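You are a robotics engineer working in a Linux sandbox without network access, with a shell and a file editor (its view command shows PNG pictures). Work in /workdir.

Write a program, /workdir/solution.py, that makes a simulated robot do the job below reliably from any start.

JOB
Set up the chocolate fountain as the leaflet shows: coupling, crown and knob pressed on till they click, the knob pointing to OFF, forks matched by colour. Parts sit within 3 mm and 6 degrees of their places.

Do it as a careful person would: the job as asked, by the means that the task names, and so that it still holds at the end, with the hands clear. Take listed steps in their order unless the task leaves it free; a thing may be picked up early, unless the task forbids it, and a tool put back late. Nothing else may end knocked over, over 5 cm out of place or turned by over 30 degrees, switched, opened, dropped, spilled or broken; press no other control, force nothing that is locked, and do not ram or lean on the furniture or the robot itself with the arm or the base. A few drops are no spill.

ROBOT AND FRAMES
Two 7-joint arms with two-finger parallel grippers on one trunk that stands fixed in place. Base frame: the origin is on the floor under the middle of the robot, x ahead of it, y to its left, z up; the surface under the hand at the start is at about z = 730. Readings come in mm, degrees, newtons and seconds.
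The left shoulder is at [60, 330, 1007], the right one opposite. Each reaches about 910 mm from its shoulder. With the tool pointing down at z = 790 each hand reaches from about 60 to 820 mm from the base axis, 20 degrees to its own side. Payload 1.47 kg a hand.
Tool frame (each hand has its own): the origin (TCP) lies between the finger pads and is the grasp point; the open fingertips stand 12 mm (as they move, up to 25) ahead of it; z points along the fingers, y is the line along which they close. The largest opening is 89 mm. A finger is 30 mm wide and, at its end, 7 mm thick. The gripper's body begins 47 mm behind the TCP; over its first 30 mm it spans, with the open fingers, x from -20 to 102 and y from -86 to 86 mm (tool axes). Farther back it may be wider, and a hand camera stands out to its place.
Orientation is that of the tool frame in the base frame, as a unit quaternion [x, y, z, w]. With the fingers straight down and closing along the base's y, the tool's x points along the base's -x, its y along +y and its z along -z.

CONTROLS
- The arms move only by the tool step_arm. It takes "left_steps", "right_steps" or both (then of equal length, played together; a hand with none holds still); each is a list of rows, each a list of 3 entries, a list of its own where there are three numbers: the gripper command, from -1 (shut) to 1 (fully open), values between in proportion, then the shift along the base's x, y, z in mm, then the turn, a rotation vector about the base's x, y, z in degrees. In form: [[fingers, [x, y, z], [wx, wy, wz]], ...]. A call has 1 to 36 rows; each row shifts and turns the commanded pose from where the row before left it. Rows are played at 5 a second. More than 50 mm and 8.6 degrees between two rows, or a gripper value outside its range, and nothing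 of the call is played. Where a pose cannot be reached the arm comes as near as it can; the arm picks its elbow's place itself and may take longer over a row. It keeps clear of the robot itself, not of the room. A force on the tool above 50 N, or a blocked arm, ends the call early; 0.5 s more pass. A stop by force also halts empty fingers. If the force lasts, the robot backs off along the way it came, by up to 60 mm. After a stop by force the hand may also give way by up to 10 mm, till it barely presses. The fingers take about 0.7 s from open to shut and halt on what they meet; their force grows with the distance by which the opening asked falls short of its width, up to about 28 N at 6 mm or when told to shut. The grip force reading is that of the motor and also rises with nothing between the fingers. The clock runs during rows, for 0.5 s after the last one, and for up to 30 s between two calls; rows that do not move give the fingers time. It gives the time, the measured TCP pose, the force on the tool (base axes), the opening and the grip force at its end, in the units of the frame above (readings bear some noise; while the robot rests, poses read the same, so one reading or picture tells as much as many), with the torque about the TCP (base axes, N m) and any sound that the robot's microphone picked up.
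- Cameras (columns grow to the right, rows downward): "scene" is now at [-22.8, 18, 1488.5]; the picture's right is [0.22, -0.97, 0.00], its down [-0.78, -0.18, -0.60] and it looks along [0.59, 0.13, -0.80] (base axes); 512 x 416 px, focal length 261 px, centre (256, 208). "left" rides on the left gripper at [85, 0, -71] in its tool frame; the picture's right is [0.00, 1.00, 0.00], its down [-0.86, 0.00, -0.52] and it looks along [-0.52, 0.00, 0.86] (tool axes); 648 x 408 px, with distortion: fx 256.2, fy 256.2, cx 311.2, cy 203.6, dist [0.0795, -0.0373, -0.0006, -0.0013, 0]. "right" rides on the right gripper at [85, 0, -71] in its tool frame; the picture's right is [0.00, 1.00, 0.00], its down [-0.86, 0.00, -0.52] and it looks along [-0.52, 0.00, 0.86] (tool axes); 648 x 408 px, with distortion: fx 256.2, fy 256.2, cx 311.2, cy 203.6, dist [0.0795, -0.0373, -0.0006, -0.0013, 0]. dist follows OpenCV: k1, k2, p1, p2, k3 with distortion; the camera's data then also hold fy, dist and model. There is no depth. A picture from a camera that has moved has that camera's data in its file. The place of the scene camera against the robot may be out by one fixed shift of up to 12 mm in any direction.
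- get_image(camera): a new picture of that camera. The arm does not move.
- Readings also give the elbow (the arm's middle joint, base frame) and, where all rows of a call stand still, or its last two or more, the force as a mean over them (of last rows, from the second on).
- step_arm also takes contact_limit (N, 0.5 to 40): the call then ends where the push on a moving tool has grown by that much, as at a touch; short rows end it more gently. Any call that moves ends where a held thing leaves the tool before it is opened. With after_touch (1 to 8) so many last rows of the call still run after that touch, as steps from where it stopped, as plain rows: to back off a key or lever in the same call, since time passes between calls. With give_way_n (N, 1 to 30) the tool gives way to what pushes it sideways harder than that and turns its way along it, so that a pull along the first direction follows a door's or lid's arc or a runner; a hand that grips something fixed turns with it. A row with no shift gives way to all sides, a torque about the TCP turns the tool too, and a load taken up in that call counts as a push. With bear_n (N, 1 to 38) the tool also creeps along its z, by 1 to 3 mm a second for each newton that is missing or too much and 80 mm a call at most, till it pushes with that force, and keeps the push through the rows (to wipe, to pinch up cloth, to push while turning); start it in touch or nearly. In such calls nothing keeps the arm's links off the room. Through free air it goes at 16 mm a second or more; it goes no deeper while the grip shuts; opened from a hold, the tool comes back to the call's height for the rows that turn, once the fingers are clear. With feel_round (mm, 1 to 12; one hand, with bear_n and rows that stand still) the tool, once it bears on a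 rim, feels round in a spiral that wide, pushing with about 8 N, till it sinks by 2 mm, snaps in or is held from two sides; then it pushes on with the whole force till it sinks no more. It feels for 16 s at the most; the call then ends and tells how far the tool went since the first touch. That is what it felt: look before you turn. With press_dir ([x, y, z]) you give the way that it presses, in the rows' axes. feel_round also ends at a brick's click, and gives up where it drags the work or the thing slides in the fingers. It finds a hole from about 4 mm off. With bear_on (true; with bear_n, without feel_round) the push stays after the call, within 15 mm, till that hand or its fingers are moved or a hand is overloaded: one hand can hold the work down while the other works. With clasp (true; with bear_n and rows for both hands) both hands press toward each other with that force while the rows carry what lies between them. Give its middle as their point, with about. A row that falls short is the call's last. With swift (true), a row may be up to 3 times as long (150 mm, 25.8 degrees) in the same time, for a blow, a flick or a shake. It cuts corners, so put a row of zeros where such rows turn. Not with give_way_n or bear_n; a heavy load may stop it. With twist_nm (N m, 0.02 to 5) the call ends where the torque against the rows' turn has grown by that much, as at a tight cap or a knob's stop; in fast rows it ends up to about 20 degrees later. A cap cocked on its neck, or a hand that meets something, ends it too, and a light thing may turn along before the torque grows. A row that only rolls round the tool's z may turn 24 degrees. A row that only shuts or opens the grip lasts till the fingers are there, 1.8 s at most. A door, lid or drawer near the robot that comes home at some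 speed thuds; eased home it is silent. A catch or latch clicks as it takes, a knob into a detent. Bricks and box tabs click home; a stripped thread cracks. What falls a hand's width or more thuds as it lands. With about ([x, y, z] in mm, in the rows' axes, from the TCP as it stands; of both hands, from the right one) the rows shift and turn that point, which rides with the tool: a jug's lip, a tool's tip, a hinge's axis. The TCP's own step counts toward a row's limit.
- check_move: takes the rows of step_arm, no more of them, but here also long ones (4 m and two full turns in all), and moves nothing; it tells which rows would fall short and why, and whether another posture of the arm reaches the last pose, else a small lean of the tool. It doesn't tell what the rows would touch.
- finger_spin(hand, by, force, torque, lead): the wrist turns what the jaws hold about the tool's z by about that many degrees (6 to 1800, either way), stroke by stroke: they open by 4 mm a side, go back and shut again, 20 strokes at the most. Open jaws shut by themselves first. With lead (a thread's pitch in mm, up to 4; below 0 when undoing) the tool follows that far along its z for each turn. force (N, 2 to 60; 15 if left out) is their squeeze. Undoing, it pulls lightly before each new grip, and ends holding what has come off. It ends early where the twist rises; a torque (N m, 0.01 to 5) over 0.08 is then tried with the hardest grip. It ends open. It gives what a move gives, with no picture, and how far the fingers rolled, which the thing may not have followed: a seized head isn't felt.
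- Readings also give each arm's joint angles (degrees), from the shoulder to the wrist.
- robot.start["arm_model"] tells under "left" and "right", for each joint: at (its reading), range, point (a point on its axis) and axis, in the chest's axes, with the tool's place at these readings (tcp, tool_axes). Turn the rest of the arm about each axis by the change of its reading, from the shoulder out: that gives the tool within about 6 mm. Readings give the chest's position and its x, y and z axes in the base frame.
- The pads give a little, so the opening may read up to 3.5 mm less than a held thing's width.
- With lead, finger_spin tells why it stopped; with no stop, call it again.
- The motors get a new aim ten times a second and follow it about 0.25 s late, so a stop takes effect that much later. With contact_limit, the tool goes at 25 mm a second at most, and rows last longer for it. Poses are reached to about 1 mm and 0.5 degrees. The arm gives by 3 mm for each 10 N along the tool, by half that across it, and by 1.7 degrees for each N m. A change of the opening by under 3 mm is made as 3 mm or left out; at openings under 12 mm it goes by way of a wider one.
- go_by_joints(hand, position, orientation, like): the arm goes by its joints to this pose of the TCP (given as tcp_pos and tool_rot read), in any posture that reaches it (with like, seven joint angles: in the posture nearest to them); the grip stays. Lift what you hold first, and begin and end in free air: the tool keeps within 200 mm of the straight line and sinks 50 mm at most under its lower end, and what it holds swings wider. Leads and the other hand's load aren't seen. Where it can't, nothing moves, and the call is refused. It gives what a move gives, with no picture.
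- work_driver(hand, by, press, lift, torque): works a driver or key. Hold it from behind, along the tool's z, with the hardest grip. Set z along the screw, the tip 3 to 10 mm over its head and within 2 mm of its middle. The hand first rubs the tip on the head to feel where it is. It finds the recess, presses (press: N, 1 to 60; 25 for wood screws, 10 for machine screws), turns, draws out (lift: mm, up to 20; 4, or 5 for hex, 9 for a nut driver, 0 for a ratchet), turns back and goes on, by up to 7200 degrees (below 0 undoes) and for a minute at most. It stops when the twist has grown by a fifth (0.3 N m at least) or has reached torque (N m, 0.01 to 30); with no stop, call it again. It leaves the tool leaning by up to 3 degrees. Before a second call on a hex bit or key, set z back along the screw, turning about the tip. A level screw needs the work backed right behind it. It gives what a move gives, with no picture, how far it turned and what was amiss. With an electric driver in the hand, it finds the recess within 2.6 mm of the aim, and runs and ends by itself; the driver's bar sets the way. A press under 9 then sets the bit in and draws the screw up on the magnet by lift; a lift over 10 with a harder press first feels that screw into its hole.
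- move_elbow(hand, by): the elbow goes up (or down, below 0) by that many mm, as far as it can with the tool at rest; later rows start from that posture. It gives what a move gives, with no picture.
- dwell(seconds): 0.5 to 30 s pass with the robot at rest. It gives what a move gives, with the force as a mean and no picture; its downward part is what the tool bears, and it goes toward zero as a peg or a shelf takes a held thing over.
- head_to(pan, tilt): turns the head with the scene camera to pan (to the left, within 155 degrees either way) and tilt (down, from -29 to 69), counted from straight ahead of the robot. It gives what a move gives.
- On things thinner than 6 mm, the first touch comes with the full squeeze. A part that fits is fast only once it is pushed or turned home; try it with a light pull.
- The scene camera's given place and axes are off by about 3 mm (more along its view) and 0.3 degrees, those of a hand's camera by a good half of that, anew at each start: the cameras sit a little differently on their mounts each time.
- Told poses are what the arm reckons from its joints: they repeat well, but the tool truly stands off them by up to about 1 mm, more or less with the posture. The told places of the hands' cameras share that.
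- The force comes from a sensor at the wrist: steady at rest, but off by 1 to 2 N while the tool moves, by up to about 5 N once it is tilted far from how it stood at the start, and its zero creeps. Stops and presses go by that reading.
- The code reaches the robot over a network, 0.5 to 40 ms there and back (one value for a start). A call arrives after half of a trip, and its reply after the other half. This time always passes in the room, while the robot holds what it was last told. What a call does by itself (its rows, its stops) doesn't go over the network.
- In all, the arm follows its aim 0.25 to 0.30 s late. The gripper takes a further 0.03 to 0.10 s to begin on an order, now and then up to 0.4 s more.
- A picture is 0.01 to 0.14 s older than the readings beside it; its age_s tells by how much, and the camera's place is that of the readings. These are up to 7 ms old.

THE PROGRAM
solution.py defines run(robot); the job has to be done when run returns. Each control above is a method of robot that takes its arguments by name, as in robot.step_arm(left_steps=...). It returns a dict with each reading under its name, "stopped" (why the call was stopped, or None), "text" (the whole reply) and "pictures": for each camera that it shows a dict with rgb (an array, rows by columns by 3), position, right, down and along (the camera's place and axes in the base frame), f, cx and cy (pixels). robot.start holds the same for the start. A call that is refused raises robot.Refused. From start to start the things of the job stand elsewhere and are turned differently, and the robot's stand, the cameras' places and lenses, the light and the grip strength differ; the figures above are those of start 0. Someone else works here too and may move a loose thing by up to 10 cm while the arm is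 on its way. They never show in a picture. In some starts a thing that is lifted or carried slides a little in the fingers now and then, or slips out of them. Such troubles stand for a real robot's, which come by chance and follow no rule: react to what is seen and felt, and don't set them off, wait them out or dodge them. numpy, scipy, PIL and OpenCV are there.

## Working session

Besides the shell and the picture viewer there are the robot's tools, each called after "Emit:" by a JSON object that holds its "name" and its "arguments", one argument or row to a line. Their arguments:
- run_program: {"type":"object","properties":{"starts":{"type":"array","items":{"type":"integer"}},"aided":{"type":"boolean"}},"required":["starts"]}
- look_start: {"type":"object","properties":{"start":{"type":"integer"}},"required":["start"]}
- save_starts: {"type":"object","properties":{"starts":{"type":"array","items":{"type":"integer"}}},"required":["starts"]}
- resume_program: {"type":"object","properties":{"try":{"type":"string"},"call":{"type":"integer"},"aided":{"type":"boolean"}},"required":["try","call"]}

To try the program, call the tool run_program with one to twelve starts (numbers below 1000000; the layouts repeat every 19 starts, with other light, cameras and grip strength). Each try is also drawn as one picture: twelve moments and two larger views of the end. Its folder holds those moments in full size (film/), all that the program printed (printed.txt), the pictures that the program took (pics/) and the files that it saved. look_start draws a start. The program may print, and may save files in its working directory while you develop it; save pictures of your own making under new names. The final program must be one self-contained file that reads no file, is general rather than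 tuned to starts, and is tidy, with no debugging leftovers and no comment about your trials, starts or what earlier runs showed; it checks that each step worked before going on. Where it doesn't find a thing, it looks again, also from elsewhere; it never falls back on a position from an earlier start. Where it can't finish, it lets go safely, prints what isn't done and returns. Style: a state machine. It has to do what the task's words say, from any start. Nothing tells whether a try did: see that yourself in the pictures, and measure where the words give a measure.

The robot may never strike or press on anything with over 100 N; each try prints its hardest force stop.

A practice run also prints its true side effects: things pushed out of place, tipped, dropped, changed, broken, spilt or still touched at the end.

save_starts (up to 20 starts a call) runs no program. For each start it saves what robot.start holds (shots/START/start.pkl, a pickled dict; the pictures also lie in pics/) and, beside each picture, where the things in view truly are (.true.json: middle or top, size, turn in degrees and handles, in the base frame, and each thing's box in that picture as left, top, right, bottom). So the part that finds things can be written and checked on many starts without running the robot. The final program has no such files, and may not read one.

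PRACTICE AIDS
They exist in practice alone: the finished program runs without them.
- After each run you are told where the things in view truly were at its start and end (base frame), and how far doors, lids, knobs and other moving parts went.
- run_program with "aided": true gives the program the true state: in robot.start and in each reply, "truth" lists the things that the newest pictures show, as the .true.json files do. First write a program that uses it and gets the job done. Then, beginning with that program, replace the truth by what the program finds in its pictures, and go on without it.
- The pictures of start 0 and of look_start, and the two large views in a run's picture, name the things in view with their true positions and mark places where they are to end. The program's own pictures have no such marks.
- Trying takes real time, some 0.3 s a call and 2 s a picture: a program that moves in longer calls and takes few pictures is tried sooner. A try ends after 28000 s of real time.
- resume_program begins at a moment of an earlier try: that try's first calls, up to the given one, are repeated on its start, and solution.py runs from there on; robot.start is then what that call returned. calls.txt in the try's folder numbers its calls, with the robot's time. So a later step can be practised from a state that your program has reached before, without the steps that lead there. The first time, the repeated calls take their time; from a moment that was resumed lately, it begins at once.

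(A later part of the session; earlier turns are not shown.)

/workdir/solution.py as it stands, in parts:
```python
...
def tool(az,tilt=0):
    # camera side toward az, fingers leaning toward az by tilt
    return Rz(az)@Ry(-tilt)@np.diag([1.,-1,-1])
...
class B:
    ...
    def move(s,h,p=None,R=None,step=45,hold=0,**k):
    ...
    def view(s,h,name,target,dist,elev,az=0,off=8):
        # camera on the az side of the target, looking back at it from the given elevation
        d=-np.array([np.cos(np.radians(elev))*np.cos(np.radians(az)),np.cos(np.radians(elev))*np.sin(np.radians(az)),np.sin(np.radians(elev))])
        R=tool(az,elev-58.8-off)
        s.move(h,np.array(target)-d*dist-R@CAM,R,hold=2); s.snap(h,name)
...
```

Emit:
{"name": "run_program", "arguments": {
  "starts": [0,1,2,3,4,5,6,7,8,9,10,11],
  "aided": true
}}

```text
start 0: the program ran to its end; ended at 21 s after 18 calls; force stops 0; side effects: none; picture: runs/006_start0/film.png
truly, at the start (base frame, mm): fountain base middle [556.0, 160.0, 766.0], turned -95.0 degrees; fountain basin middle [562.0, 440.0, 759.0], turned -90.0 degrees; fountain auger middle [550.0, -240.0, 796.0], turned -90.0 degrees; fountain tower middle [671.0, -303.0, 793.0], turned -28.0 degrees; large tier middle [635.0, -90.0, 753.0], turned -90.0 degrees; middle tier middle [502.0, -80.0, 753.0], turned -90.0 degrees; small tier middle [399.0, -293.0, 749.0], turned -69.0 degrees; cup of raspberries middle [425.0, 610.0, 758.0], turned -101.0 degrees; cup of marshmallows middle [373.0, 352.0, 756.0], turned -120.0 degrees; fondue fork middle [679.0, 442.0, 801.0], turned -90.0 degrees; fondue fork middle [679.0, 554.0, 801.0], turned -90.0 degrees; fondue fork middle [679.0, 386.0, 801.0], turned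 -90.0 degrees; fondue fork middle [679.0, 498.0, 801.0], turned -90.0 degrees; drive coupling middle [357.0, -70.0, 740.0], turned 91.0 degrees; fountain crown middle [518.0, -183.0, 749.0], turned -161.0 degrees; control knob middle [439.0, -167.0, 749.0], turned 81.0 degrees
truly, at the end (base frame, mm): fountain base middle [556.0, 160.0, 766.0], turned -95.0 degrees; fountain basin middle [562.0, 440.0, 759.0], turned -90.0 degrees; fountain auger middle [550.0, -240.0, 796.0], turned -90.0 degrees; fountain tower middle [671.0, -303.0, 793.0], turned -28.0 degrees; large tier middle [635.0, -90.0, 753.0], turned -90.0 degrees; middle tier middle [502.0, -80.0, 753.0], turned -90.0 degrees; small tier middle [399.0, -293.0, 749.0], turned -69.0 degrees; cup of raspberries middle [425.0, 610.0, 758.0], turned -101.0 degrees; cup of marshmallows middle [373.0, 352.0, 756.0], turned -120.0 degrees; fondue fork middle [679.0, 442.0, 801.0], turned -90.0 degrees; fondue fork middle [679.0, 554.0, 801.0], turned -90.0 degrees; fondue fork middle [679.0, 386.0, 801.0], turned -90.0 degrees; fondue fork middle [679.0, 498.0, 801.0], turned -90.0 degrees; drive coupling middle [357.0, -70.0, 740.0], turned 91.0 degrees; fountain crown middle [518.0, -183.0, 749.0], turned -161.0 degrees; control knob middle [439.0, -167.0, 749.0], turned 81.0 degrees
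21.2

start 1: the program ran to its end; ended at 22 s after 18 calls; force stops 0; side effects: none; picture: runs/006_start1/film.png
truly, at the start (base frame, mm): fountain base middle [506.0, 111.0, 766.0], turned -84.0 degrees; fountain basin middle [562.0, 390.0, 759.0], turned -90.0 degrees; fountain auger middle [550.0, -290.0, 796.0], turned -90.0 degrees; fountain tower middle [713.0, -356.0, 793.0], turned 96.0 degrees; large tier middle [635.0, -140.0, 753.0], turned -90.0 degrees; middle tier middle [502.0, -130.0, 753.0], turned -90.0 degrees; small tier middle [426.0, -258.0, 753.0], turned -19.0 degrees; cup of raspberries middle [427.0, 515.0, 761.0], turned 14.0 degrees; cup of marshmallows middle [655.0, 567.0, 756.0], turned -98.0 degrees; fondue fork middle [679.0, 392.0, 801.0], turned -90.0 degrees; fondue fork middle [679.0, 504.0, 801.0], turned -90.0 degrees; fondue fork middle [679.0, 336.0, 801.0], turned -90.0 degrees; fondue fork middle [679.0, 448.0, 801.0], turned -90.0 degrees; drive coupling middle [358.0, -33.0, 740.0], turned -114.0 degrees; fountain crown middle [538.0, -215.0, 749.0], turned -90.0 degrees; control knob middle [357.0, -158.0, 739.0], turned 164.0 degrees
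truly, at the end (base frame, mm): fountain base middle [506.0, 111.0, 766.0], turned -84.0 degrees; fountain basin middle [562.0, 390.0, 759.0], turned -90.0 degrees; fountain auger middle [550.0, -290.0, 796.0], turned -90.0 degrees; fountain tower middle [713.0, -356.0, 793.0], turned 96.0 degrees; large tier middle [635.0, -140.0, 753.0], turned -90.0 degrees; middle tier middle [502.0, -130.0, 753.0], turned -90.0 degrees; small tier middle [426.0, -258.0, 753.0], turned -19.0 degrees; cup of raspberries middle [427.0, 515.0, 761.0], turned 14.0 degrees; cup of marshmallows middle [655.0, 567.0, 756.0], turned -98.0 degrees; fondue fork middle [679.0, 392.0, 801.0], turned -90.0 degrees; fondue fork middle [679.0, 504.0, 801.0], turned -90.0 degrees; fondue fork middle [679.0, 336.0, 801.0], turned -90.0 degrees; fondue fork middle [679.0, 448.0, 801.0], turned -90.0 degrees; drive coupling middle [358.0, -33.0, 740.0], turned -114.0 degrees; fountain crown middle [538.0, -215.0, 749.0], turned -90.0 degrees; control knob middle [357.0, -158.0, 739.0], turned 164.0 degrees
21.8

start 2: the program ran to its end; ended at 21 s after 18 calls; force stops 0; side effects: none; picture: runs/006_start2/film.png
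truly, at the start (base frame, mm): fountain base middle [620.0, 120.0, 766.0], turned -86.0 degrees; fountain basin middle [612.0, 390.0, 759.0], turned -90.0 degrees; fountain auger middle [591.0, -288.0, 796.0], turned -89.0 degrees; fountain tower middle [793.0, -305.0, 793.0], turned 36.0 degrees; large tier middle [675.0, -137.0, 753.0], turned -89.0 degrees; middle tier middle [542.0, -129.0, 753.0], turned -89.0 degrees; small tier middle [428.0, -327.0, 749.0], turned -160.0 degrees; cup of raspberries middle [551.0, 582.0, 751.0], turned 27.0 degrees; cup of marshmallows middle [431.0, 313.0, 758.0], turned -163.0 degrees; fondue fork middle [729.0, 392.0, 801.0], turned -90.0 degrees; fondue fork middle [729.0, 336.0, 801.0], turned -90.0 degrees; fondue fork middle [729.0, 448.0, 801.0], turned -90.0 degrees; drive coupling middle [442.0, 24.0, 740.0], turned -78.0 degrees; fountain crown middle [578.0, -213.0, 749.0], turned -89.0 degrees; control knob middle [419.0, -178.0, 739.0], turned 104.0 degrees; tier board middle [590.0, -193.0, 741.0], turned -89.0 degrees
truly, at the end (base frame, mm): fountain base middle [620.0, 120.0, 766.0], turned -86.0 degrees; fountain basin middle [612.0, 390.0, 759.0], turned -90.0 degrees; fountain auger middle [591.0, -288.0, 796.0], turned -89.0 degrees; fountain tower middle [793.0, -305.0, 793.0], turned 36.0 degrees; large tier middle [675.0, -137.0, 753.0], turned -89.0 degrees; middle tier middle [542.0, -129.0, 753.0], turned -89.0 degrees; small tier middle [428.0, -327.0, 749.0], turned -160.0 degrees; cup of raspberries middle [551.0, 582.0, 751.0], turned 27.0 degrees; cup of marshmallows middle [431.0, 313.0, 758.0], turned -163.0 degrees; fondue fork middle [729.0, 392.0, 801.0], turned -90.0 degrees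; fondue fork middle [729.0, 504.0, 801.0], turned -90.0 degrees; fondue fork middle [729.0, 336.0, 801.0], turned -90.0 degrees; fondue fork middle [729.0, 448.0, 801.0], turned -90.0 degrees; drive coupling middle [442.0, 24.0, 740.0], turned -78.0 degrees; fountain crown middle [578.0, -213.0, 749.0], turned -89.0 degrees; control knob middle [419.0, -178.0, 739.0], turned 104.0 degrees
21.1

start 3: the program ran to its end; ended at 22 s after 18 calls; force stops 0; side effects: none; picture: runs/006_start3/film.png
truly, at the start (base frame, mm): fountain base middle [576.0, 59.0, 766.0], turned -94.0 degrees; fountain basin middle [563.0, 358.0, 759.0], turned -90.0 degrees; fountain auger middle [550.0, -340.0, 796.0], turned -90.0 degrees; fountain tower middle [369.0, -368.0, 793.0], turned 53.0 degrees; large tier middle [635.0, -190.0, 753.0], turned -90.0 degrees; middle tier middle [502.0, -180.0, 753.0], turned -90.0 degrees; small tier middle [564.0, -430.0, 743.0], turned 130.0 degrees; cup of raspberries middle [456.0, 490.0, 761.0], turned -24.0 degrees; cup of marshmallows middle [367.0, 328.0, 751.0], turned -84.0 degrees; fondue fork middle [680.0, 359.0, 801.0], turned -90.0 degrees; fondue fork middle [681.0, 471.0, 801.0], turned -90.0 degrees; fondue fork middle [680.0, 303.0, 801.0], turned -90.0 degrees; fondue fork middle [680.0, 415.0, 801.0], turned -90.0 degrees; drive coupling middle [347.0, -156.0, 740.0], turned 180.0 degrees; fountain crown middle [582.0, -289.0, 749.0], turned -101.0 degrees; control knob middle [350.0, -246.0, 739.0], turned 129.0 degrees
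truly, at the end (base frame, mm): fountain base middle [576.0, 59.0, 766.0], turned -94.0 degrees; fountain basin middle [563.0, 358.0, 759.0], turned -90.0 degrees; fountain auger middle [550.0, -340.0, 796.0], turned -90.0 degrees; fountain tower middle [369.0, -368.0, 793.0], turned 53.0 degrees; large tier middle [635.0, -190.0, 753.0], turned -90.0 degrees; middle tier middle [502.0, -180.0, 753.0], turned -90.0 degrees; small tier middle [564.0, -430.0, 743.0], turned 130.0 degrees; cup of raspberries middle [456.0, 490.0, 761.0], turned -24.0 degrees; cup of marshmallows middle [367.0, 328.0, 751.0], turned -84.0 degrees; fondue fork middle [680.0, 359.0, 801.0], turned -90.0 degrees; fondue fork middle [681.0, 471.0, 801.0], turned -90.0 degrees; fondue fork middle [680.0, 303.0, 801.0], turned -90.0 degrees; fondue fork middle [680.0, 415.0, 801.0], turned -90.0 degrees; drive coupling middle [347.0, -156.0, 740.0], turned 180.0 degrees; fountain crown middle [582.0, -289.0, 749.0], turned -101.0 degrees; control knob middle [350.0, -246.0, 739.0], turned 129.0 degrees
21.7

start 4: the program ran to its end; ended at 23 s after 18 calls; force stops 0; side effects: none; picture: runs/006_start4/film.png
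truly, at the start (base frame, mm): fountain base middle [462.0, 158.0, 766.0], turned -87.0 degrees; fountain basin middle [512.0, 440.0, 759.0], turned -90.0 degrees; fountain auger middle [500.0, -240.0, 796.0], turned -90.0 degrees; fountain tower middle [422.0, -309.0, 793.0], turned -17.0 degrees; large tier middle [585.0, -90.0, 753.0], turned -90.0 degrees; middle tier middle [452.0, -80.0, 753.0], turned -90.0 degrees; small tier middle [392.0, -218.0, 753.0], turned -177.0 degrees; cup of raspberries middle [527.0, 636.0, 751.0], turned -106.0 degrees; cup of marshmallows middle [334.0, 541.0, 759.0], turned -52.0 degrees; fondue fork middle [629.0, 442.0, 801.0], turned -90.0 degrees; fondue fork middle [629.0, 554.0, 801.0], turned -90.0 degrees; fondue fork middle [629.0, 386.0, 801.0], turned -90.0 degrees; fondue fork middle [629.0, 498.0, 801.0], turned -90.0 degrees; drive coupling middle [323.0, -38.0, 740.0], turned -81.0 degrees; fountain crown middle [488.0, -165.0, 749.0], turned -90.0 degrees; control knob middle [337.0, -133.0, 745.0], turned 60.0 degrees
truly, at the end (base frame, mm): fountain base middle [462.0, 158.0, 766.0], turned -87.0 degrees; fountain basin middle [512.0, 440.0, 759.0], turned -90.0 degrees; fountain auger middle [500.0, -240.0, 796.0], turned -90.0 degrees; fountain tower middle [422.0, -309.0, 793.0], turned -17.0 degrees; large tier middle [585.0, -90.0, 753.0], turned -90.0 degrees; middle tier middle [452.0, -80.0, 753.0], turned -90.0 degrees; small tier middle [392.0, -218.0, 753.0], turned -177.0 degrees; cup of raspberries middle [527.0, 636.0, 751.0], turned -106.0 degrees; fondue fork middle [629.0, 442.0, 801.0], turned -90.0 degrees; fondue fork middle [629.0, 554.0, 801.0], turned -90.0 degrees; fondue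 fork middle [629.0, 386.0, 801.0], turned -90.0 degrees; fondue fork middle [629.0, 498.0, 801.0], turned -90.0 degrees; drive coupling middle [323.0, -38.0, 740.0], turned -81.0 degrees; fountain crown middle [488.0, -165.0, 749.0], turned -90.0 degrees; control knob middle [337.0, -133.0, 745.0], turned 60.0 degrees; basin board middle [500.0, 470.0, 755.0], turned -90.0 degrees
23.2

start 5: the program ran to its end; ended at 23 s after 18 calls; force stops 0; side effects: none; picture: runs/006_start5/film.png
truly, at the start (base frame, mm): fountain base middle [645.0, 54.0, 766.0], turned -91.0 degrees; fountain basin middle [606.0, 321.0, 759.0], turned 87.0 degrees; fountain auger middle [650.0, -340.0, 796.0], turned -90.0 degrees; fountain tower middle [720.0, -333.0, 802.0], turned 93.0 degrees; large tier middle [735.0, -190.0, 753.0], turned -90.0 degrees; middle tier middle [602.0, -180.0, 753.0], turned -90.0 degrees; small tier middle [508.0, -399.0, 749.0], turned -180.0 degrees; cup of raspberries middle [472.0, 483.0, 756.0], turned -30.0 degrees; cup of marshmallows middle [584.0, 482.0, 761.0], turned 68.0 degrees; fondue fork middle [779.0, 354.0, 801.0], turned -90.0 degrees; fondue fork middle [778.0, 466.0, 801.0], turned -90.0 degrees; fondue fork middle [779.0, 298.0, 801.0], turned -90.0 degrees; fondue fork middle [778.0, 410.0, 801.0], turned -90.0 degrees; drive coupling middle [466.0, -170.0, 740.0], turned 150.0 degrees; fountain crown middle [638.0, -265.0, 749.0], turned -90.0 degrees; control knob middle [520.0, -199.0, 749.0], turned -54.0 degrees
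truly, at the end (base frame, mm): fountain base middle [645.0, 54.0, 766.0], turned -91.0 degrees; fountain basin middle [606.0, 321.0, 759.0], turned 87.0 degrees; fountain auger middle [650.0, -340.0, 796.0], turned -90.0 degrees; fountain tower middle [720.0, -333.0, 802.0], turned 93.0 degrees; large tier middle [735.0, -190.0, 753.0], turned -90.0 degrees; middle tier middle [602.0, -180.0, 753.0], turned -90.0 degrees; small tier middle [508.0, -399.0, 749.0], turned -180.0 degrees; cup of raspberries middle [472.0, 483.0, 756.0], turned -30.0 degrees; cup of marshmallows middle [584.0, 482.0, 761.0], turned 68.0 degrees; fondue fork middle [779.0, 354.0, 801.0], turned -90.0 degrees; fondue fork middle [778.0, 466.0, 801.0], turned -90.0 degrees; fondue fork middle [779.0, 298.0, 801.0], turned -90.0 degrees; fondue fork middle [778.0, 410.0, 801.0], turned -90.0 degrees; drive coupling middle [466.0, -170.0, 740.0], turned 150.0 degrees; fountain crown middle [638.0, -265.0, 749.0], turned -90.0 degrees; control knob middle [520.0, -199.0, 749.0], turned -54.0 degrees
22.7

start 6: the program ran to its end; ended at 22 s after 18 calls; force stops 0; side effects: none; picture: runs/006_start6/film.png
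truly, at the start (base frame, mm): fountain base middle [572.0, 63.0, 766.0], turned -90.0 degrees; fountain basin middle [513.0, 417.0, 759.0], turned -179.0 degrees; fountain auger middle [550.0, -340.0, 796.0], turned -90.0 degrees; fountain tower middle [748.0, -348.0, 793.0], turned -43.0 degrees; large tier middle [635.0, -190.0, 753.0], turned -90.0 degrees; middle tier middle [502.0, -180.0, 753.0], turned -90.0 degrees; small tier middle [398.0, -370.0, 749.0], turned 167.0 degrees; cup of raspberries middle [646.0, 527.0, 751.0], turned 167.0 degrees; cup of marshmallows middle [372.0, 331.0, 756.0], turned 117.0 degrees; fondue fork middle [679.0, 342.0, 801.0], turned -90.0 degrees; fondue fork middle [679.0, 454.0, 801.0], turned -90.0 degrees; fondue fork middle [679.0, 286.0, 801.0], turned -90.0 degrees; fondue fork middle [679.0, 398.0, 801.0], turned -90.0 degrees; drive coupling middle [420.0, -170.0, 750.0], turned -3.0 degrees; fountain crown middle [538.0, -265.0, 749.0], turned -90.0 degrees; control knob middle [415.0, -250.0, 749.0], turned 114.0 degrees
truly, at the end (base frame, mm): fountain base middle [572.0, 63.0, 766.0], turned -90.0 degrees; fountain basin middle [513.0, 417.0, 759.0], turned -179.0 degrees; fountain auger middle [550.0, -340.0, 796.0], turned -90.0 degrees; fountain tower middle [748.0, -348.0, 793.0], turned -43.0 degrees; large tier middle [635.0, -190.0, 753.0], turned -90.0 degrees; middle tier middle [502.0, -180.0, 753.0], turned -90.0 degrees; small tier middle [398.0, -370.0, 749.0], turned 167.0 degrees; cup of raspberries middle [646.0, 527.0, 751.0], turned 167.0 degrees; cup of marshmallows middle [372.0, 331.0, 756.0], turned 117.0 degrees; fondue fork middle [679.0, 342.0, 801.0], turned -90.0 degrees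; fondue fork middle [679.0, 454.0, 801.0], turned -90.0 degrees; fondue fork middle [679.0, 286.0, 801.0], turned -90.0 degrees; fondue fork middle [679.0, 398.0, 801.0], turned -90.0 degrees; drive coupling middle [420.0, -170.0, 750.0], turned -3.0 degrees; fountain crown middle [538.0, -265.0, 749.0], turned -90.0 degrees; control knob middle [415.0, -250.0, 749.0], turned 114.0 degrees
22.1

start 7: the program ran to its end; ended at 22 s after 18 calls; force stops 0; side effects: none; picture: runs/006_start7/film.png
truly, at the start (base frame, mm): fountain base middle [558.0, 67.0, 766.0], turned -86.0 degrees; fountain basin middle [565.0, 355.0, 759.0], turned -175.0 degrees; fountain auger middle [550.0, -340.0, 796.0], turned -90.0 degrees; fountain tower middle [608.0, -358.0, 802.0], turned -155.0 degrees; large tier middle [635.0, -190.0, 753.0], turned -90.0 degrees; middle tier middle [502.0, -180.0, 753.0], turned -90.0 degrees; small tier middle [380.0, -330.0, 750.0], turned 159.0 degrees; cup of raspberries middle [404.0, 393.0, 761.0], turned 20.0 degrees; cup of marshmallows middle [555.0, 515.0, 757.0], turned 88.0 degrees; fondue fork middle [677.0, 457.0, 801.0], turned -89.0 degrees; fondue fork middle [681.0, 289.0, 801.0], turned -89.0 degrees; fondue fork middle [679.0, 401.0, 801.0], turned -89.0 degrees; drive coupling middle [371.0, -180.0, 740.0], turned -106.0 degrees; fountain crown middle [576.0, -287.0, 749.0], turned -86.0 degrees; control knob middle [428.0, -225.0, 749.0], turned -90.0 degrees; tier board middle [550.0, -245.0, 741.0], turned -90.0 degrees
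truly, at the end (base frame, mm): fountain base middle [558.0, 67.0, 766.0], turned -86.0 degrees; fountain basin middle [565.0, 355.0, 759.0], turned -175.0 degrees; fountain auger middle [550.0, -340.0, 796.0], turned -90.0 degrees; fountain tower middle [608.0, -358.0, 802.0], turned -155.0 degrees; large tier middle [635.0, -190.0, 753.0], turned -90.0 degrees; middle tier middle [502.0, -180.0, 753.0], turned -90.0 degrees; small tier middle [380.0, -330.0, 750.0], turned 159.0 degrees; cup of raspberries middle [404.0, 393.0, 761.0], turned 20.0 degrees; cup of marshmallows middle [555.0, 515.0, 757.0], turned 88.0 degrees; fondue fork middle [680.0, 345.0, 801.0], turned -89.0 degrees; fondue fork middle [677.0, 457.0, 801.0], turned -89.0 degrees; fondue fork middle [681.0, 289.0, 801.0], turned -89.0 degrees; fondue fork middle [679.0, 401.0, 801.0], turned -89.0 degrees; drive coupling middle [371.0, -180.0, 740.0], turned -106.0 degrees; fountain crown middle [576.0, -287.0, 749.0], turned -86.0 degrees; control knob middle [428.0, -225.0, 749.0], turned -90.0 degrees
21.9

start 8: the program ran to its end; ended at 21 s after 18 calls; force stops 0; side effects: none; picture: runs/006_start8/film.png
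truly, at the start (base frame, mm): fountain base middle [530.0, 119.0, 766.0], turned -96.0 degrees; fountain basin middle [512.0, 390.0, 759.0], turned -90.0 degrees; fountain auger middle [500.0, -290.0, 796.0], turned -90.0 degrees; fountain tower middle [586.0, -375.0, 793.0], turned -27.0 degrees; large tier middle [585.0, -140.0, 753.0], turned -90.0 degrees; middle tier middle [452.0, -130.0, 753.0], turned -90.0 degrees; small tier middle [347.0, -288.0, 753.0], turned -67.0 degrees; cup of raspberries middle [711.0, 504.0, 751.0], turned -9.0 degrees; cup of marshmallows middle [325.0, 289.0, 757.0], turned -169.0 degrees; fondue fork middle [629.0, 392.0, 801.0], turned -90.0 degrees; fondue fork middle [629.0, 504.0, 801.0], turned -90.0 degrees; fondue fork middle [629.0, 336.0, 801.0], turned -90.0 degrees; fondue fork middle [629.0, 448.0, 801.0], turned -90.0 degrees; drive coupling middle [320.0, -109.0, 740.0], turned 125.0 degrees; fountain crown middle [439.0, -257.0, 749.0], turned -78.0 degrees; control knob middle [321.0, -159.0, 739.0], turned -32.0 degrees
truly, at the end (base frame, mm): fountain base middle [530.0, 119.0, 766.0], turned -96.0 degrees; fountain basin middle [512.0, 390.0, 759.0], turned -90.0 degrees; fountain auger middle [500.0, -290.0, 796.0], turned -90.0 degrees; fountain tower middle [586.0, -375.0, 793.0], turned -27.0 degrees; large tier middle [585.0, -140.0, 753.0], turned -90.0 degrees; middle tier middle [452.0, -130.0, 753.0], turned -90.0 degrees; small tier middle [347.0, -288.0, 753.0], turned -67.0 degrees; cup of raspberries middle [711.0, 504.0, 751.0], turned -9.0 degrees; cup of marshmallows middle [325.0, 289.0, 757.0], turned -169.0 degrees; fondue fork middle [629.0, 392.0, 801.0], turned -90.0 degrees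; fondue fork middle [629.0, 504.0, 801.0], turned -90.0 degrees; fondue fork middle [629.0, 336.0, 801.0], turned -90.0 degrees; fondue fork middle [629.0, 448.0, 801.0], turned -90.0 degrees; drive coupling middle [320.0, -109.0, 740.0], turned 125.0 degrees; fountain crown middle [439.0, -257.0, 749.0], turned -78.0 degrees; control knob middle [321.0, -159.0, 739.0], turned -32.0 degrees
21.3

start 9: the program ran to its end; ended at 23 s after 18 calls; force stops 0; side effects: none; picture: runs/006_start9/film.png
truly, at the start (base frame, mm): fountain base middle [634.0, 168.0, 766.0], turned -97.0 degrees; fountain basin middle [612.0, 440.0, 759.0], turned -90.0 degrees; fountain auger middle [600.0, -240.0, 796.0], turned -90.0 degrees; fountain tower middle [636.0, -327.0, 793.0], turned 180.0 degrees; large tier middle [685.0, -90.0, 753.0], turned -90.0 degrees; middle tier middle [552.0, -80.0, 753.0], turned -90.0 degrees; small tier middle [431.0, -271.0, 749.0], turned 58.0 degrees; cup of raspberries middle [794.0, 549.0, 751.0], turned 33.0 degrees; cup of marshmallows middle [423.0, 451.0, 757.0], turned -133.0 degrees; fondue fork middle [729.0, 442.0, 801.0], turned -90.0 degrees; fondue fork middle [729.0, 554.0, 801.0], turned -90.0 degrees; fondue fork middle [729.0, 386.0, 801.0], turned -90.0 degrees; fondue fork middle [729.0, 498.0, 801.0], turned -90.0 degrees; drive coupling middle [422.0, 23.0, 740.0], turned -141.0 degrees; fountain crown middle [588.0, -165.0, 749.0], turned -90.0 degrees; control knob middle [461.0, -97.0, 749.0], turned 4.0 degrees
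truly, at the end (base frame, mm): fountain base middle [634.0, 168.0, 766.0], turned -97.0 degrees; fountain basin middle [612.0, 440.0, 759.0], turned -90.0 degrees; fountain auger middle [600.0, -240.0, 796.0], turned -90.0 degrees; fountain tower middle [636.0, -327.0, 793.0], turned 180.0 degrees; large tier middle [685.0, -90.0, 753.0], turned -90.0 degrees; middle tier middle [552.0, -80.0, 753.0], turned -90.0 degrees; small tier middle [431.0, -271.0, 749.0], turned 58.0 degrees; cup of raspberries middle [794.0, 549.0, 751.0], turned 33.0 degrees; cup of marshmallows middle [423.0, 451.0, 757.0], turned -133.0 degrees; fondue fork middle [729.0, 442.0, 801.0], turned -90.0 degrees; fondue fork middle [729.0, 554.0, 801.0], turned -90.0 degrees; fondue fork middle [729.0, 386.0, 801.0], turned -90.0 degrees; fondue fork middle [729.0, 498.0, 801.0], turned -90.0 degrees; drive coupling middle [422.0, 23.0, 740.0], turned -141.0 degrees; fountain crown middle [588.0, -165.0, 749.0], turned -90.0 degrees; control knob middle [461.0, -97.0, 749.0], turned 4.0 degrees
22.9

start 10: the program ran to its end; ended at 22 s after 18 calls; force stops 0; side effects: none; picture: runs/006_start10/film.png
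truly, at the start (base frame, mm): fountain base middle [523.0, 57.0, 766.0], turned -92.0 degrees; fountain basin middle [563.0, 379.0, 759.0], turned 176.0 degrees; fountain auger middle [550.0, -340.0, 796.0], turned -90.0 degrees; fountain tower middle [585.0, -406.0, 793.0], turned 109.0 degrees; large tier middle [635.0, -190.0, 753.0], turned -90.0 degrees; middle tier middle [502.0, -180.0, 753.0], turned -90.0 degrees; small tier middle [456.0, -350.0, 753.0], turned -78.0 degrees; cup of raspberries middle [402.0, 478.0, 761.0], turned -6.0 degrees; cup of marshmallows middle [375.0, 393.0, 757.0], turned 167.0 degrees; fondue fork middle [679.0, 342.0, 801.0], turned -90.0 degrees; fondue fork middle [679.0, 454.0, 801.0], turned -90.0 degrees; fondue fork middle [679.0, 286.0, 801.0], turned -90.0 degrees; fondue fork middle [679.0, 398.0, 801.0], turned -90.0 degrees; drive coupling middle [385.0, -76.0, 740.0], turned 156.0 degrees; fountain crown middle [538.0, -265.0, 749.0], turned -90.0 degrees; control knob middle [403.0, -246.0, 749.0], turned 57.0 degrees
truly, at the end (base frame, mm): fountain base middle [523.0, 57.0, 766.0], turned -92.0 degrees; fountain basin middle [563.0, 379.0, 759.0], turned 176.0 degrees; fountain auger middle [550.0, -340.0, 796.0], turned -90.0 degrees; fountain tower middle [585.0, -406.0, 793.0], turned 109.0 degrees; large tier middle [635.0, -190.0, 753.0], turned -90.0 degrees; middle tier middle [502.0, -180.0, 753.0], turned -90.0 degrees; small tier middle [456.0, -350.0, 753.0], turned -78.0 degrees; cup of raspberries middle [402.0, 478.0, 761.0], turned -6.0 degrees; cup of marshmallows middle [375.0, 393.0, 757.0], turned 167.0 degrees; fondue fork middle [679.0, 342.0, 801.0], turned -90.0 degrees; fondue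 fork middle [679.0, 454.0, 801.0], turned -90.0 degrees; fondue fork middle [679.0, 286.0, 801.0], turned -90.0 degrees; fondue fork middle [679.0, 398.0, 801.0], turned -90.0 degrees; drive coupling middle [385.0, -76.0, 740.0], turned 156.0 degrees; fountain crown middle [538.0, -265.0, 749.0], turned -90.0 degrees; control knob middle [403.0, -246.0, 749.0], turned 57.0 degrees
21.8

start 11: the program ran to its end; ended at 21 s after 18 calls; force stops 0; side effects: none; picture: runs/006_start11/film.png
truly, at the start (base frame, mm): fountain base middle [561.0, 125.0, 766.0], turned -93.0 degrees; fountain basin middle [612.0, 390.0, 759.0], turned -90.0 degrees; fountain auger middle [600.0, -290.0, 796.0], turned -90.0 degrees; fountain tower middle [785.0, -328.0, 793.0], turned 6.0 degrees; large tier middle [685.0, -140.0, 753.0], turned -90.0 degrees; middle tier middle [552.0, -130.0, 753.0], turned -90.0 degrees; small tier middle [471.0, -284.0, 753.0], turned -25.0 degrees; cup of raspberries middle [715.0, 582.0, 751.0], turned 38.0 degrees; cup of marshmallows middle [543.0, 585.0, 751.0], turned -9.0 degrees; fondue fork middle [729.0, 392.0, 801.0], turned -90.0 degrees; fondue fork middle [729.0, 504.0, 801.0], turned -90.0 degrees; fondue fork middle [729.0, 336.0, 801.0], turned -90.0 degrees; fondue fork middle [729.0, 448.0, 801.0], turned -90.0 degrees; drive coupling middle [408.0, -91.0, 740.0], turned 148.0 degrees; fountain crown middle [588.0, -215.0, 749.0], turned -90.0 degrees; control knob middle [434.0, -177.0, 744.0], turned -123.0 degrees
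truly, at the end (base frame, mm): fountain base middle [561.0, 125.0, 766.0], turned -93.0 degrees; fountain basin middle [612.0, 390.0, 759.0], turned -90.0 degrees; fountain auger middle [600.0, -290.0, 796.0], turned -90.0 degrees; fountain tower middle [785.0, -328.0, 793.0], turned 6.0 degrees; large tier middle [685.0, -140.0, 753.0], turned -90.0 degrees; middle tier middle [552.0, -130.0, 753.0], turned -90.0 degrees; small tier middle [471.0, -284.0, 753.0], turned -25.0 degrees; cup of raspberries middle [715.0, 582.0, 751.0], turned 38.0 degrees; cup of marshmallows middle [543.0, 585.0, 751.0], turned -9.0 degrees; fondue fork middle [729.0, 392.0, 801.0], turned -90.0 degrees; fondue fork middle [729.0, 504.0, 801.0], turned -90.0 degrees; fondue fork middle [729.0, 336.0, 801.0], turned -90.0 degrees; fondue fork middle [729.0, 448.0, 801.0], turned -90.0 degrees; drive coupling middle [408.0, -91.0, 740.0], turned 148.0 degrees; fountain crown middle [588.0, -215.0, 749.0], turned -90.0 degrees; control knob middle [434.0, -177.0, 744.0], turned -123.0 degrees
21.4
```

```bash
cd /workdir; cat >> solution.py <<'E'
    T={}
    for k in range(4):
        for h in ('left','right'):
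            for t in pickle.load(open(f'sv{k}{h}.pkl','rb'))['truth'] or []:
                T[t['name']]=t
    b.move('right',[450,-350,1050],tool(0))
    h='left'
    c=np.array(T['fountain base']['centre'])
    b.move(h,[c[0],c[1],1000],tool(0))
    for k,(az,el) in enumerate([(0,88),(70,60),(-70,60),(-130,50),(0,60)]):
        b.view(h,f'base{k}',c+[0,0,10],210 if k else 230,el,az)
    c=np.array(T['fountain basin']['centre'])
    b.move(h,[c[0],c[1],1000],tool(0))
    for k,(az,el) in enumerate([(0,88),(-90,55),(-140,50)]):
        b.view(h,f'basin{k}',c,200,el,az)
    for nm in ('cup of raspberries','cup of marshmallows'):
        c=np.array(T[nm]['centre'])
        b.move(h,[c[0],c[1],1000],tool(0))
        for k,(az,el) in enumerate([(0,88),(-90,55)]):
            b.view(h,f'{nm[7:10]}{k}',c,200,el,az)
E
python3 - <<'E'
import pickle
print(pickle.load(open('/workdir/runs/006_start4/sv3left.pkl','rb'))['truth'])
E
```

```text
[{'name': 'fountain base', 'centre': [462.0, 158.0, 766.0], 'size': [300.0, 185.0, 72.0], 'yaw': -87.0, 'tilt': 0, 'foot_top_z': [730.0, 802.0]}, {'name': 'fountain basin', 'centre': [512.0, 440.0, 759.0], 'size': [156.0, 156.0, 39.0], 'yaw': -90.0, 'tilt': 0, 'foot_top_z': [740.0, 779.0]}, {'name': 'fountain auger', 'centre': [500.0, -240.0, 796.0], 'size': [22.0, 22.0, 112.0], 'yaw': -90.0, 'tilt': 0, 'foot_top_z': [740.0, 852.0]}, {'name': 'fountain tower', 'centre': [422.0, -309.0, 793.0], 'size': [50.0, 50.0, 125.0], 'yaw': -17.0, 'tilt': 0, 'foot_top_z': [730.0, 855.0]}, {'name': 'large tier', 'centre': [585.0, -90.0, 753.0], 'size': [116.0, 116.0, 26.0], 'yaw': -90.0, 'tilt': 0, 'foot_top_z': [740.0, 766.0]}, {'name': 'middle tier', 'centre': [452.0, -80.0, 753.0], 'size': [96.0, 96.0, 26.0], 'yaw': -90.0, 'tilt': 0, 'foot_top_z': [740.0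, 766.0]}, {'name': 'small tier', 'centre': [392.0, -218.0, 753.0], 'size': [76.0, 76.0, 26.0], 'yaw': -177.0, 'tilt': 0, 'foot_top_z': [740.0, 766.0]}, {'name': 'cup of raspberries', 'centre': [527.0, 636.0, 751.0], 'size': [55.0, 55.0, 43.0], 'yaw': -106.0, 'tilt': 0, 'foot_top_z': [730.0, 773.0]}, {'name': 'cup of marshmallows', 'centre': [334.0, 541.0, 759.0], 'size': [55.0, 55.0, 43.0], 'yaw': -52.0, 'tilt': 23, 'foot_top_z': [724.0, 793.0]}, {'name': 'fondue fork', 'centre': [629.0, 442.0, 801.0], 'size': [12.0, 12.0, 121.0], 'yaw': -90.0, 'tilt': 3, 'foot_top_z': [740.0, 861.0]}, {'name': 'fondue fork', 'centre': [629.0, 554.0, 801.0], 'size': [12.0, 12.0, 121.0], 'yaw': -90.0, 'tilt': 3, 'foot_top_z': [740.0, 861.0]}, {'name': 'fondue fork', 'centre': [629.0, 386.0, 801.0], 'size': [12.0, 12.0, 121.0], 'yaw': -90.0, 'tilt': 3, 'foot_top_z': [740.0, 861.0]}, {'name': 'fondue fork', 'centre': [629.0, 498.0, 801.0], 'size': [12.0, 12.0, 121.0], 'yaw': -90.0, 'tilt': 3, 'foot_top_z': [740.0, 861.0]}, {'name': 'drive coupling', 'centre': [323.0, -38.0, 740.0], 'size': [21.0, 21.0, 28.0], 'yaw': -81.0, 'tilt': 90, 'foot_top_z': [730.0, 751.0]}, {'name': 'fountain crown', 'centre': [488.0, -165.0, 749.0], 'size': [45.0, 45.0, 18.0], 'yaw': -90.0, 'tilt': 0, 'foot_top_z': [740.0, 758.0]}, {'name': 'control knob', 'centre': [337.0, -133.0, 745.0], 'size': [29.0, 29.0, 18.0], 'yaw': 60.0, 'tilt': 34, 'foot_top_z': [726.0, 764.0]}]
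```

Emit:
{"name": "run_program", "arguments": {
  "starts": [12,13,14,15,16,17,18],
  "aided": true
}}

```text
start 12: the program ran to its end; ended at 72 s after 47 calls; force stops 0; side effects: none; picture: runs/007_start12/film.png
truly, at the start (base frame, mm): fountain base middle [569.0, 159.0, 766.0], turned -95.0 degrees; fountain basin middle [576.0, 415.0, 759.0], turned -92.0 degrees; fountain auger middle [550.0, -240.0, 796.0], turned -90.0 degrees; fountain tower middle [825.0, -257.0, 753.0], turned 152.0 degrees; large tier middle [635.0, -90.0, 753.0], turned -90.0 degrees; middle tier middle [502.0, -80.0, 753.0], turned -90.0 degrees; small tier middle [450.0, -307.0, 749.0], turned -143.0 degrees; cup of raspberries middle [618.0, 628.0, 751.0], turned -3.0 degrees; cup of marshmallows middle [445.0, 383.0, 761.0], turned -104.0 degrees; fondue fork middle [679.0, 442.0, 801.0], turned -90.0 degrees; fondue fork middle [679.0, 554.0, 801.0], turned -90.0 degrees; fondue fork middle [679.0, 386.0, 801.0], turned -90.0 degrees; fondue fork middle [679.0, 498.0, 801.0], turned -90.0 degrees; drive coupling middle [396.0, 12.0, 740.0], turned 179.0 degrees; fountain crown middle [538.0, -165.0, 749.0], turned -90.0 degrees; control knob middle [382.0, -83.0, 744.0], turned -49.0 degrees
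truly, at the end (base frame, mm): fountain base middle [569.0, 159.0, 766.0], turned -95.0 degrees; fountain basin middle [576.0, 415.0, 759.0], turned -92.0 degrees; fountain auger middle [550.0, -240.0, 796.0], turned -90.0 degrees; fountain tower middle [825.0, -257.0, 753.0], turned 152.0 degrees; large tier middle [635.0, -90.0, 753.0], turned -90.0 degrees; middle tier middle [502.0, -80.0, 753.0], turned -90.0 degrees; small tier middle [450.0, -307.0, 749.0], turned -143.0 degrees; cup of raspberries middle [618.0, 628.0, 751.0], turned -3.0 degrees; cup of marshmallows middle [445.0, 383.0, 761.0], turned -104.0 degrees; fondue fork middle [679.0, 442.0, 801.0], turned -90.0 degrees; fondue fork middle [679.0, 554.0, 801.0], turned -90.0 degrees; fondue fork middle [679.0, 386.0, 801.0], turned -90.0 degrees; fondue fork middle [679.0, 498.0, 801.0], turned -90.0 degrees; drive coupling middle [396.0, 12.0, 740.0], turned 179.0 degrees; fountain crown middle [538.0, -165.0, 749.0], turned -90.0 degrees; control knob middle [382.0, -83.0, 744.0], turned -49.0 degrees
23.5

start 13: the program ran to its end; ended at 69 s after 47 calls; force stops 0; side effects: none; picture: runs/007_start13/film.png
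truly, at the start (base frame, mm): fountain base middle [571.0, 73.0, 766.0], turned -93.0 degrees; fountain basin middle [612.0, 340.0, 759.0], turned -90.0 degrees; fountain auger middle [600.0, -340.0, 796.0], turned -90.0 degrees; fountain tower middle [652.0, -436.0, 793.0], turned -119.0 degrees; large tier middle [685.0, -190.0, 753.0], turned -90.0 degrees; middle tier middle [552.0, -180.0, 753.0], turned -90.0 degrees; small tier middle [517.0, -425.0, 743.0], turned 145.0 degrees; cup of raspberries middle [646.0, 487.0, 761.0], turned 43.0 degrees; cup of marshmallows middle [415.0, 434.0, 751.0], turned -47.0 degrees; fondue fork middle [729.0, 342.0, 801.0], turned -90.0 degrees; fondue fork middle [729.0, 454.0, 801.0], turned -90.0 degrees; fondue fork middle [729.0, 286.0, 801.0], turned -90.0 degrees; fondue fork middle [729.0, 398.0, 801.0], turned -90.0 degrees; drive coupling middle [459.0, -168.0, 750.0], turned -91.0 degrees; fountain crown middle [512.0, -309.0, 749.0], turned 0.0 degrees; control knob middle [429.0, -212.0, 739.0], turned -68.0 degrees
truly, at the end (base frame, mm): fountain base middle [571.0, 73.0, 766.0], turned -93.0 degrees; fountain basin middle [612.0, 340.0, 759.0], turned -90.0 degrees; fountain auger middle [600.0, -340.0, 796.0], turned -90.0 degrees; fountain tower middle [652.0, -436.0, 793.0], turned -119.0 degrees; large tier middle [685.0, -190.0, 753.0], turned -90.0 degrees; middle tier middle [552.0, -180.0, 753.0], turned -90.0 degrees; small tier middle [517.0, -425.0, 743.0], turned 145.0 degrees; cup of raspberries middle [646.0, 487.0, 761.0], turned 43.0 degrees; cup of marshmallows middle [415.0, 434.0, 751.0], turned -47.0 degrees; fondue fork middle [729.0, 454.0, 801.0], turned -90.0 degrees;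 drive coupling middle [459.0, -168.0, 750.0], turned -91.0 degrees; fountain crown middle [512.0, -309.0, 749.0], turned 0.0 degrees; control knob middle [429.0, -212.0, 739.0], turned -68.0 degrees; basin board middle [600.0, 370.0, 755.0], turned -90.0 degrees; tier board middle [600.0, -245.0, 741.0], turned -90.0 degrees
21.6

start 14: the program ran to its end; ended at 68 s after 47 calls; force stops 0; side effects: none; picture: runs/007_start14/film.png
truly, at the start (base frame, mm): fountain base middle [642.0, 207.0, 766.0], turned -87.0 degrees; fountain basin middle [612.0, 499.0, 759.0], turned -90.0 degrees; fountain auger middle [600.0, -190.0, 796.0], turned -90.0 degrees; fountain tower middle [820.0, -322.0, 753.0], turned 33.0 degrees; large tier middle [685.0, -40.0, 753.0], turned -90.0 degrees; middle tier middle [552.0, -30.0, 753.0], turned -90.0 degrees; small tier middle [618.0, -270.0, 743.0], turned 90.0 degrees; cup of raspberries middle [599.0, 633.0, 761.0], turned 139.0 degrees; cup of marshmallows middle [453.0, 447.0, 761.0], turned -134.0 degrees; fondue fork middle [729.0, 502.0, 801.0], turned -90.0 degrees; fondue fork middle [728.0, 614.0, 801.0], turned -90.0 degrees; fondue fork middle [729.0, 446.0, 801.0], turned -90.0 degrees; fondue fork middle [728.0, 558.0, 801.0], turned -90.0 degrees; drive coupling middle [460.0, -12.0, 750.0], turned 105.0 degrees; fountain crown middle [624.0, -137.0, 749.0], turned 173.0 degrees; control knob middle [423.0, -64.0, 739.0], turned 180.0 degrees
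truly, at the end (base frame, mm): fountain base middle [642.0, 207.0, 766.0], turned -87.0 degrees; fountain basin middle [612.0, 499.0, 759.0], turned -90.0 degrees; fountain auger middle [600.0, -190.0, 796.0], turned -90.0 degrees; fountain tower middle [820.0, -322.0, 753.0], turned 33.0 degrees; large tier middle [685.0, -40.0, 753.0], turned -90.0 degrees; middle tier middle [552.0, -30.0, 753.0], turned -90.0 degrees; small tier middle [618.0, -270.0, 743.0], turned 90.0 degrees; cup of raspberries middle [599.0, 633.0, 761.0], turned 139.0 degrees; cup of marshmallows middle [453.0, 447.0, 761.0], turned -134.0 degrees; fondue fork middle [729.0, 502.0, 801.0], turned -90.0 degrees; fondue fork middle [728.0, 614.0, 801.0], turned -90.0 degrees; fondue fork middle [729.0, 446.0, 801.0], turned -90.0 degrees; fondue fork middle [728.0, 558.0, 801.0], turned -90.0 degrees; drive coupling middle [460.0, -12.0, 750.0], turned 105.0 degrees; fountain crown middle [624.0, -137.0, 749.0], turned 173.0 degrees; control knob middle [423.0, -64.0, 739.0], turned 180.0 degrees
21.4

start 15: the program ran to its end; ended at 71 s after 47 calls; force stops 0; side effects: none; picture: runs/007_start15/film.png
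truly, at the start (base frame, mm): fountain base middle [499.0, 65.0, 766.0], turned -90.0 degrees; fountain basin middle [511.0, 314.0, 759.0], turned 174.0 degrees; fountain auger middle [504.0, -340.0, 796.0], turned -89.0 degrees; fountain tower middle [580.0, -343.0, 802.0], turned 159.0 degrees; large tier middle [586.0, -188.0, 753.0], turned -89.0 degrees; middle tier middle [453.0, -181.0, 753.0], turned -89.0 degrees; small tier middle [337.0, -337.0, 751.0], turned -24.0 degrees; cup of raspberries middle [489.0, 521.0, 751.0], turned -170.0 degrees; cup of marshmallows middle [330.0, 302.0, 758.0], turned -53.0 degrees; fondue fork middle [629.0, 342.0, 801.0], turned -90.0 degrees; fondue fork middle [629.0, 454.0, 801.0], turned -90.0 degrees; fondue fork middle [629.0, 286.0, 801.0], turned -90.0 degrees; fondue fork middle [629.0, 398.0, 801.0], turned -90.0 degrees; drive coupling middle [365.0, -176.0, 750.0], turned -76.0 degrees; fountain crown middle [439.0, -330.0, 749.0], turned 24.0 degrees; control knob middle [380.0, -227.0, 749.0], turned -89.0 degrees
truly, at the end (base frame, mm): fountain base middle [499.0, 65.0, 766.0], turned -90.0 degrees; fountain basin middle [511.0, 314.0, 759.0], turned 174.0 degrees; fountain auger middle [504.0, -340.0, 796.0], turned -89.0 degrees; fountain tower middle [580.0, -343.0, 802.0], turned 159.0 degrees; large tier middle [586.0, -188.0, 753.0], turned -89.0 degrees; middle tier middle [453.0, -181.0, 753.0], turned -89.0 degrees; small tier middle [337.0, -337.0, 751.0], turned -24.0 degrees; cup of raspberries middle [489.0, 521.0, 751.0], turned -170.0 degrees; cup of marshmallows middle [330.0, 302.0, 758.0], turned -53.0 degrees; fondue fork middle [629.0, 342.0, 801.0], turned -90.0 degrees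; fondue fork middle [629.0, 454.0, 801.0], turned -90.0 degrees; fondue fork middle [629.0, 398.0, 801.0], turned -90.0 degrees; drive coupling middle [365.0, -176.0, 750.0], turned -76.0 degrees; fountain crown middle [439.0, -330.0, 749.0], turned 24.0 degrees; control knob middle [380.0, -227.0, 749.0], turned -89.0 degrees; basin board middle [500.0, 370.0, 755.0], turned -90.0 degrees
22.9

start 16: the program ran to its end; ended at 69 s after 47 calls; force stops 0; side effects: none; picture: runs/007_start16/film.png
truly, at the start (base frame, mm): fountain base middle [497.0, 160.0, 766.0], turned -95.0 degrees; fountain basin middle [462.0, 440.0, 759.0], turned -90.0 degrees; fountain auger middle [450.0, -240.0, 796.0], turned -90.0 degrees; fountain tower middle [535.0, -307.0, 793.0], turned -37.0 degrees; large tier middle [535.0, -90.0, 753.0], turned -90.0 degrees; middle tier middle [402.0, -80.0, 753.0], turned -90.0 degrees; small tier middle [354.0, -292.0, 750.0], turned 34.0 degrees; cup of raspberries middle [365.0, 622.0, 751.0], turned 22.0 degrees; cup of marshmallows middle [285.0, 434.0, 759.0], turned -117.0 degrees; fondue fork middle [579.0, 442.0, 801.0], turned -90.0 degrees; fondue fork middle [579.0, 554.0, 801.0], turned -90.0 degrees; fondue fork middle [579.0, 386.0, 801.0], turned -90.0 degrees; fondue fork middle [579.0, 498.0, 801.0], turned -90.0 degrees; drive coupling middle [277.0, -34.0, 740.0], turned -133.0 degrees; fountain crown middle [438.0, -165.0, 749.0], turned -90.0 degrees; control knob middle [328.0, -125.0, 749.0], turned -90.0 degrees
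truly, at the end (base frame, mm): fountain base middle [497.0, 160.0, 766.0], turned -95.0 degrees; fountain basin middle [462.0, 440.0, 759.0], turned -90.0 degrees; fountain auger middle [450.0, -240.0, 796.0], turned -90.0 degrees; fountain tower middle [535.0, -307.0, 793.0], turned -37.0 degrees; large tier middle [535.0, -90.0, 753.0], turned -90.0 degrees; middle tier middle [402.0, -80.0, 753.0], turned -90.0 degrees; small tier middle [354.0, -292.0, 750.0], turned 34.0 degrees; cup of raspberries middle [365.0, 622.0, 751.0], turned 22.0 degrees; cup of marshmallows middle [285.0, 434.0, 759.0], turned -117.0 degrees; fondue fork middle [579.0, 442.0, 801.0], turned -90.0 degrees; fondue fork middle [579.0, 554.0, 801.0], turned -90.0 degrees; fondue fork middle [579.0, 386.0, 801.0], turned -90.0 degrees; fondue fork middle [579.0, 498.0, 801.0], turned -90.0 degrees; drive coupling middle [277.0, -34.0, 740.0], turned -133.0 degrees; fountain crown middle [438.0, -165.0, 749.0], turned -90.0 degrees; control knob middle [328.0, -125.0, 749.0], turned -90.0 degrees
21.8

start 17: the program ran to its end; ended at 70 s after 47 calls; force stops 0; side effects: none; picture: runs/007_start17/film.png
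truly, at the start (base frame, mm): fountain base middle [512.0, 168.0, 766.0], turned -89.0 degrees; fountain basin middle [562.0, 440.0, 759.0], turned -90.0 degrees; fountain auger middle [550.0, -240.0, 796.0], turned -90.0 degrees; fountain tower middle [739.0, -274.0, 793.0], turned 58.0 degrees; large tier middle [635.0, -90.0, 753.0], turned -90.0 degrees; middle tier middle [502.0, -80.0, 753.0], turned -90.0 degrees; small tier middle [398.0, -197.0, 753.0], turned 94.0 degrees; cup of raspberries middle [420.0, 454.0, 761.0], turned -24.0 degrees; cup of marshmallows middle [575.0, 583.0, 761.0], turned -61.0 degrees; fondue fork middle [679.0, 442.0, 801.0], turned -90.0 degrees; fondue fork middle [679.0, 554.0, 801.0], turned -90.0 degrees; fondue fork middle [679.0, 386.0, 801.0], turned -90.0 degrees; fondue fork middle [679.0, 498.0, 801.0], turned -90.0 degrees; drive coupling middle [371.0, -60.0, 739.0], turned 128.0 degrees; fountain crown middle [607.0, -204.0, 749.0], turned 119.0 degrees; control knob middle [428.0, -125.0, 749.0], turned -90.0 degrees
truly, at the end (base frame, mm): fountain base middle [512.0, 168.0, 766.0], turned -89.0 degrees; fountain basin middle [562.0, 440.0, 759.0], turned -90.0 degrees; fountain auger middle [550.0, -240.0, 796.0], turned -90.0 degrees; fountain tower middle [739.0, -274.0, 793.0], turned 58.0 degrees; large tier middle [635.0, -90.0, 753.0], turned -90.0 degrees; middle tier middle [502.0, -80.0, 753.0], turned -90.0 degrees; small tier middle [398.0, -197.0, 753.0], turned 94.0 degrees; cup of raspberries middle [420.0, 454.0, 761.0], turned -24.0 degrees; cup of marshmallows middle [575.0, 583.0, 761.0], turned -61.0 degrees; fondue fork middle [679.0, 442.0, 801.0], turned -90.0 degrees; fondue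 fork middle [679.0, 554.0, 801.0], turned -90.0 degrees; fondue fork middle [679.0, 386.0, 801.0], turned -90.0 degrees; fondue fork middle [679.0, 498.0, 801.0], turned -90.0 degrees; drive coupling middle [371.0, -60.0, 739.0], turned 128.0 degrees; fountain crown middle [607.0, -204.0, 749.0], turned 119.0 degrees; control knob middle [428.0, -125.0, 749.0], turned -90.0 degrees
21.8

start 18: the program ran to its end; ended at 72 s after 47 calls; force stops 0; side effects: none; picture: runs/007_start18/film.png
truly, at the start (base frame, mm): fountain base middle [430.0, 169.0, 766.0], turned -90.0 degrees; fountain basin middle [462.0, 440.0, 759.0], turned -90.0 degrees; fountain auger middle [450.0, -240.0, 796.0], turned -90.0 degrees; fountain tower middle [319.0, -258.0, 802.0], turned 0.0 degrees; large tier middle [535.0, -90.0, 753.0], turned -90.0 degrees; middle tier middle [402.0, -80.0, 753.0], turned -90.0 degrees; small tier middle [466.0, -319.0, 743.0], turned -67.0 degrees; cup of raspberries middle [300.0, 543.0, 761.0], turned -180.0 degrees; cup of marshmallows middle [306.0, 465.0, 761.0], turned 28.0 degrees; fondue fork middle [579.0, 442.0, 801.0], turned -90.0 degrees; fondue fork middle [579.0, 554.0, 801.0], turned -90.0 degrees; fondue fork middle [579.0, 386.0, 801.0], turned -90.0 degrees; fondue fork middle [579.0, 498.0, 801.0], turned -90.0 degrees; drive coupling middle [254.0, -45.0, 740.0], turned 136.0 degrees; fountain crown middle [390.0, -179.0, 749.0], turned 146.0 degrees; control knob middle [328.0, -125.0, 749.0], turned -90.0 degrees
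truly, at the end (base frame, mm): fountain base middle [430.0, 169.0, 766.0], turned -90.0 degrees; fountain basin middle [462.0, 440.0, 759.0], turned -90.0 degrees; fountain auger middle [450.0, -240.0, 796.0], turned -90.0 degrees; fountain tower middle [319.0, -258.0, 802.0], turned 0.0 degrees; large tier middle [535.0, -90.0, 753.0], turned -90.0 degrees; middle tier middle [402.0, -80.0, 753.0], turned -90.0 degrees; small tier middle [466.0, -319.0, 743.0], turned -67.0 degrees; cup of raspberries middle [300.0, 543.0, 761.0], turned -180.0 degrees; cup of marshmallows middle [306.0, 465.0, 761.0], turned 28.0 degrees; fondue fork middle [579.0, 554.0, 801.0], turned -90.0 degrees; fondue fork middle [579.0, 498.0, 801.0], turned -90.0 degrees; drive coupling middle [254.0, -45.0, 740.0], turned 136.0 degrees; fountain crown middle [390.0, -179.0, 749.0], turned 146.0 degrees; control knob middle [328.0, -125.0, 749.0], turned -90.0 degrees; basin board middle [450.0, 470.0, 755.0], turned -90.0 degrees; tier board middle [450.0, -145.0, 741.0], turned -90.0 degrees
21.9
```

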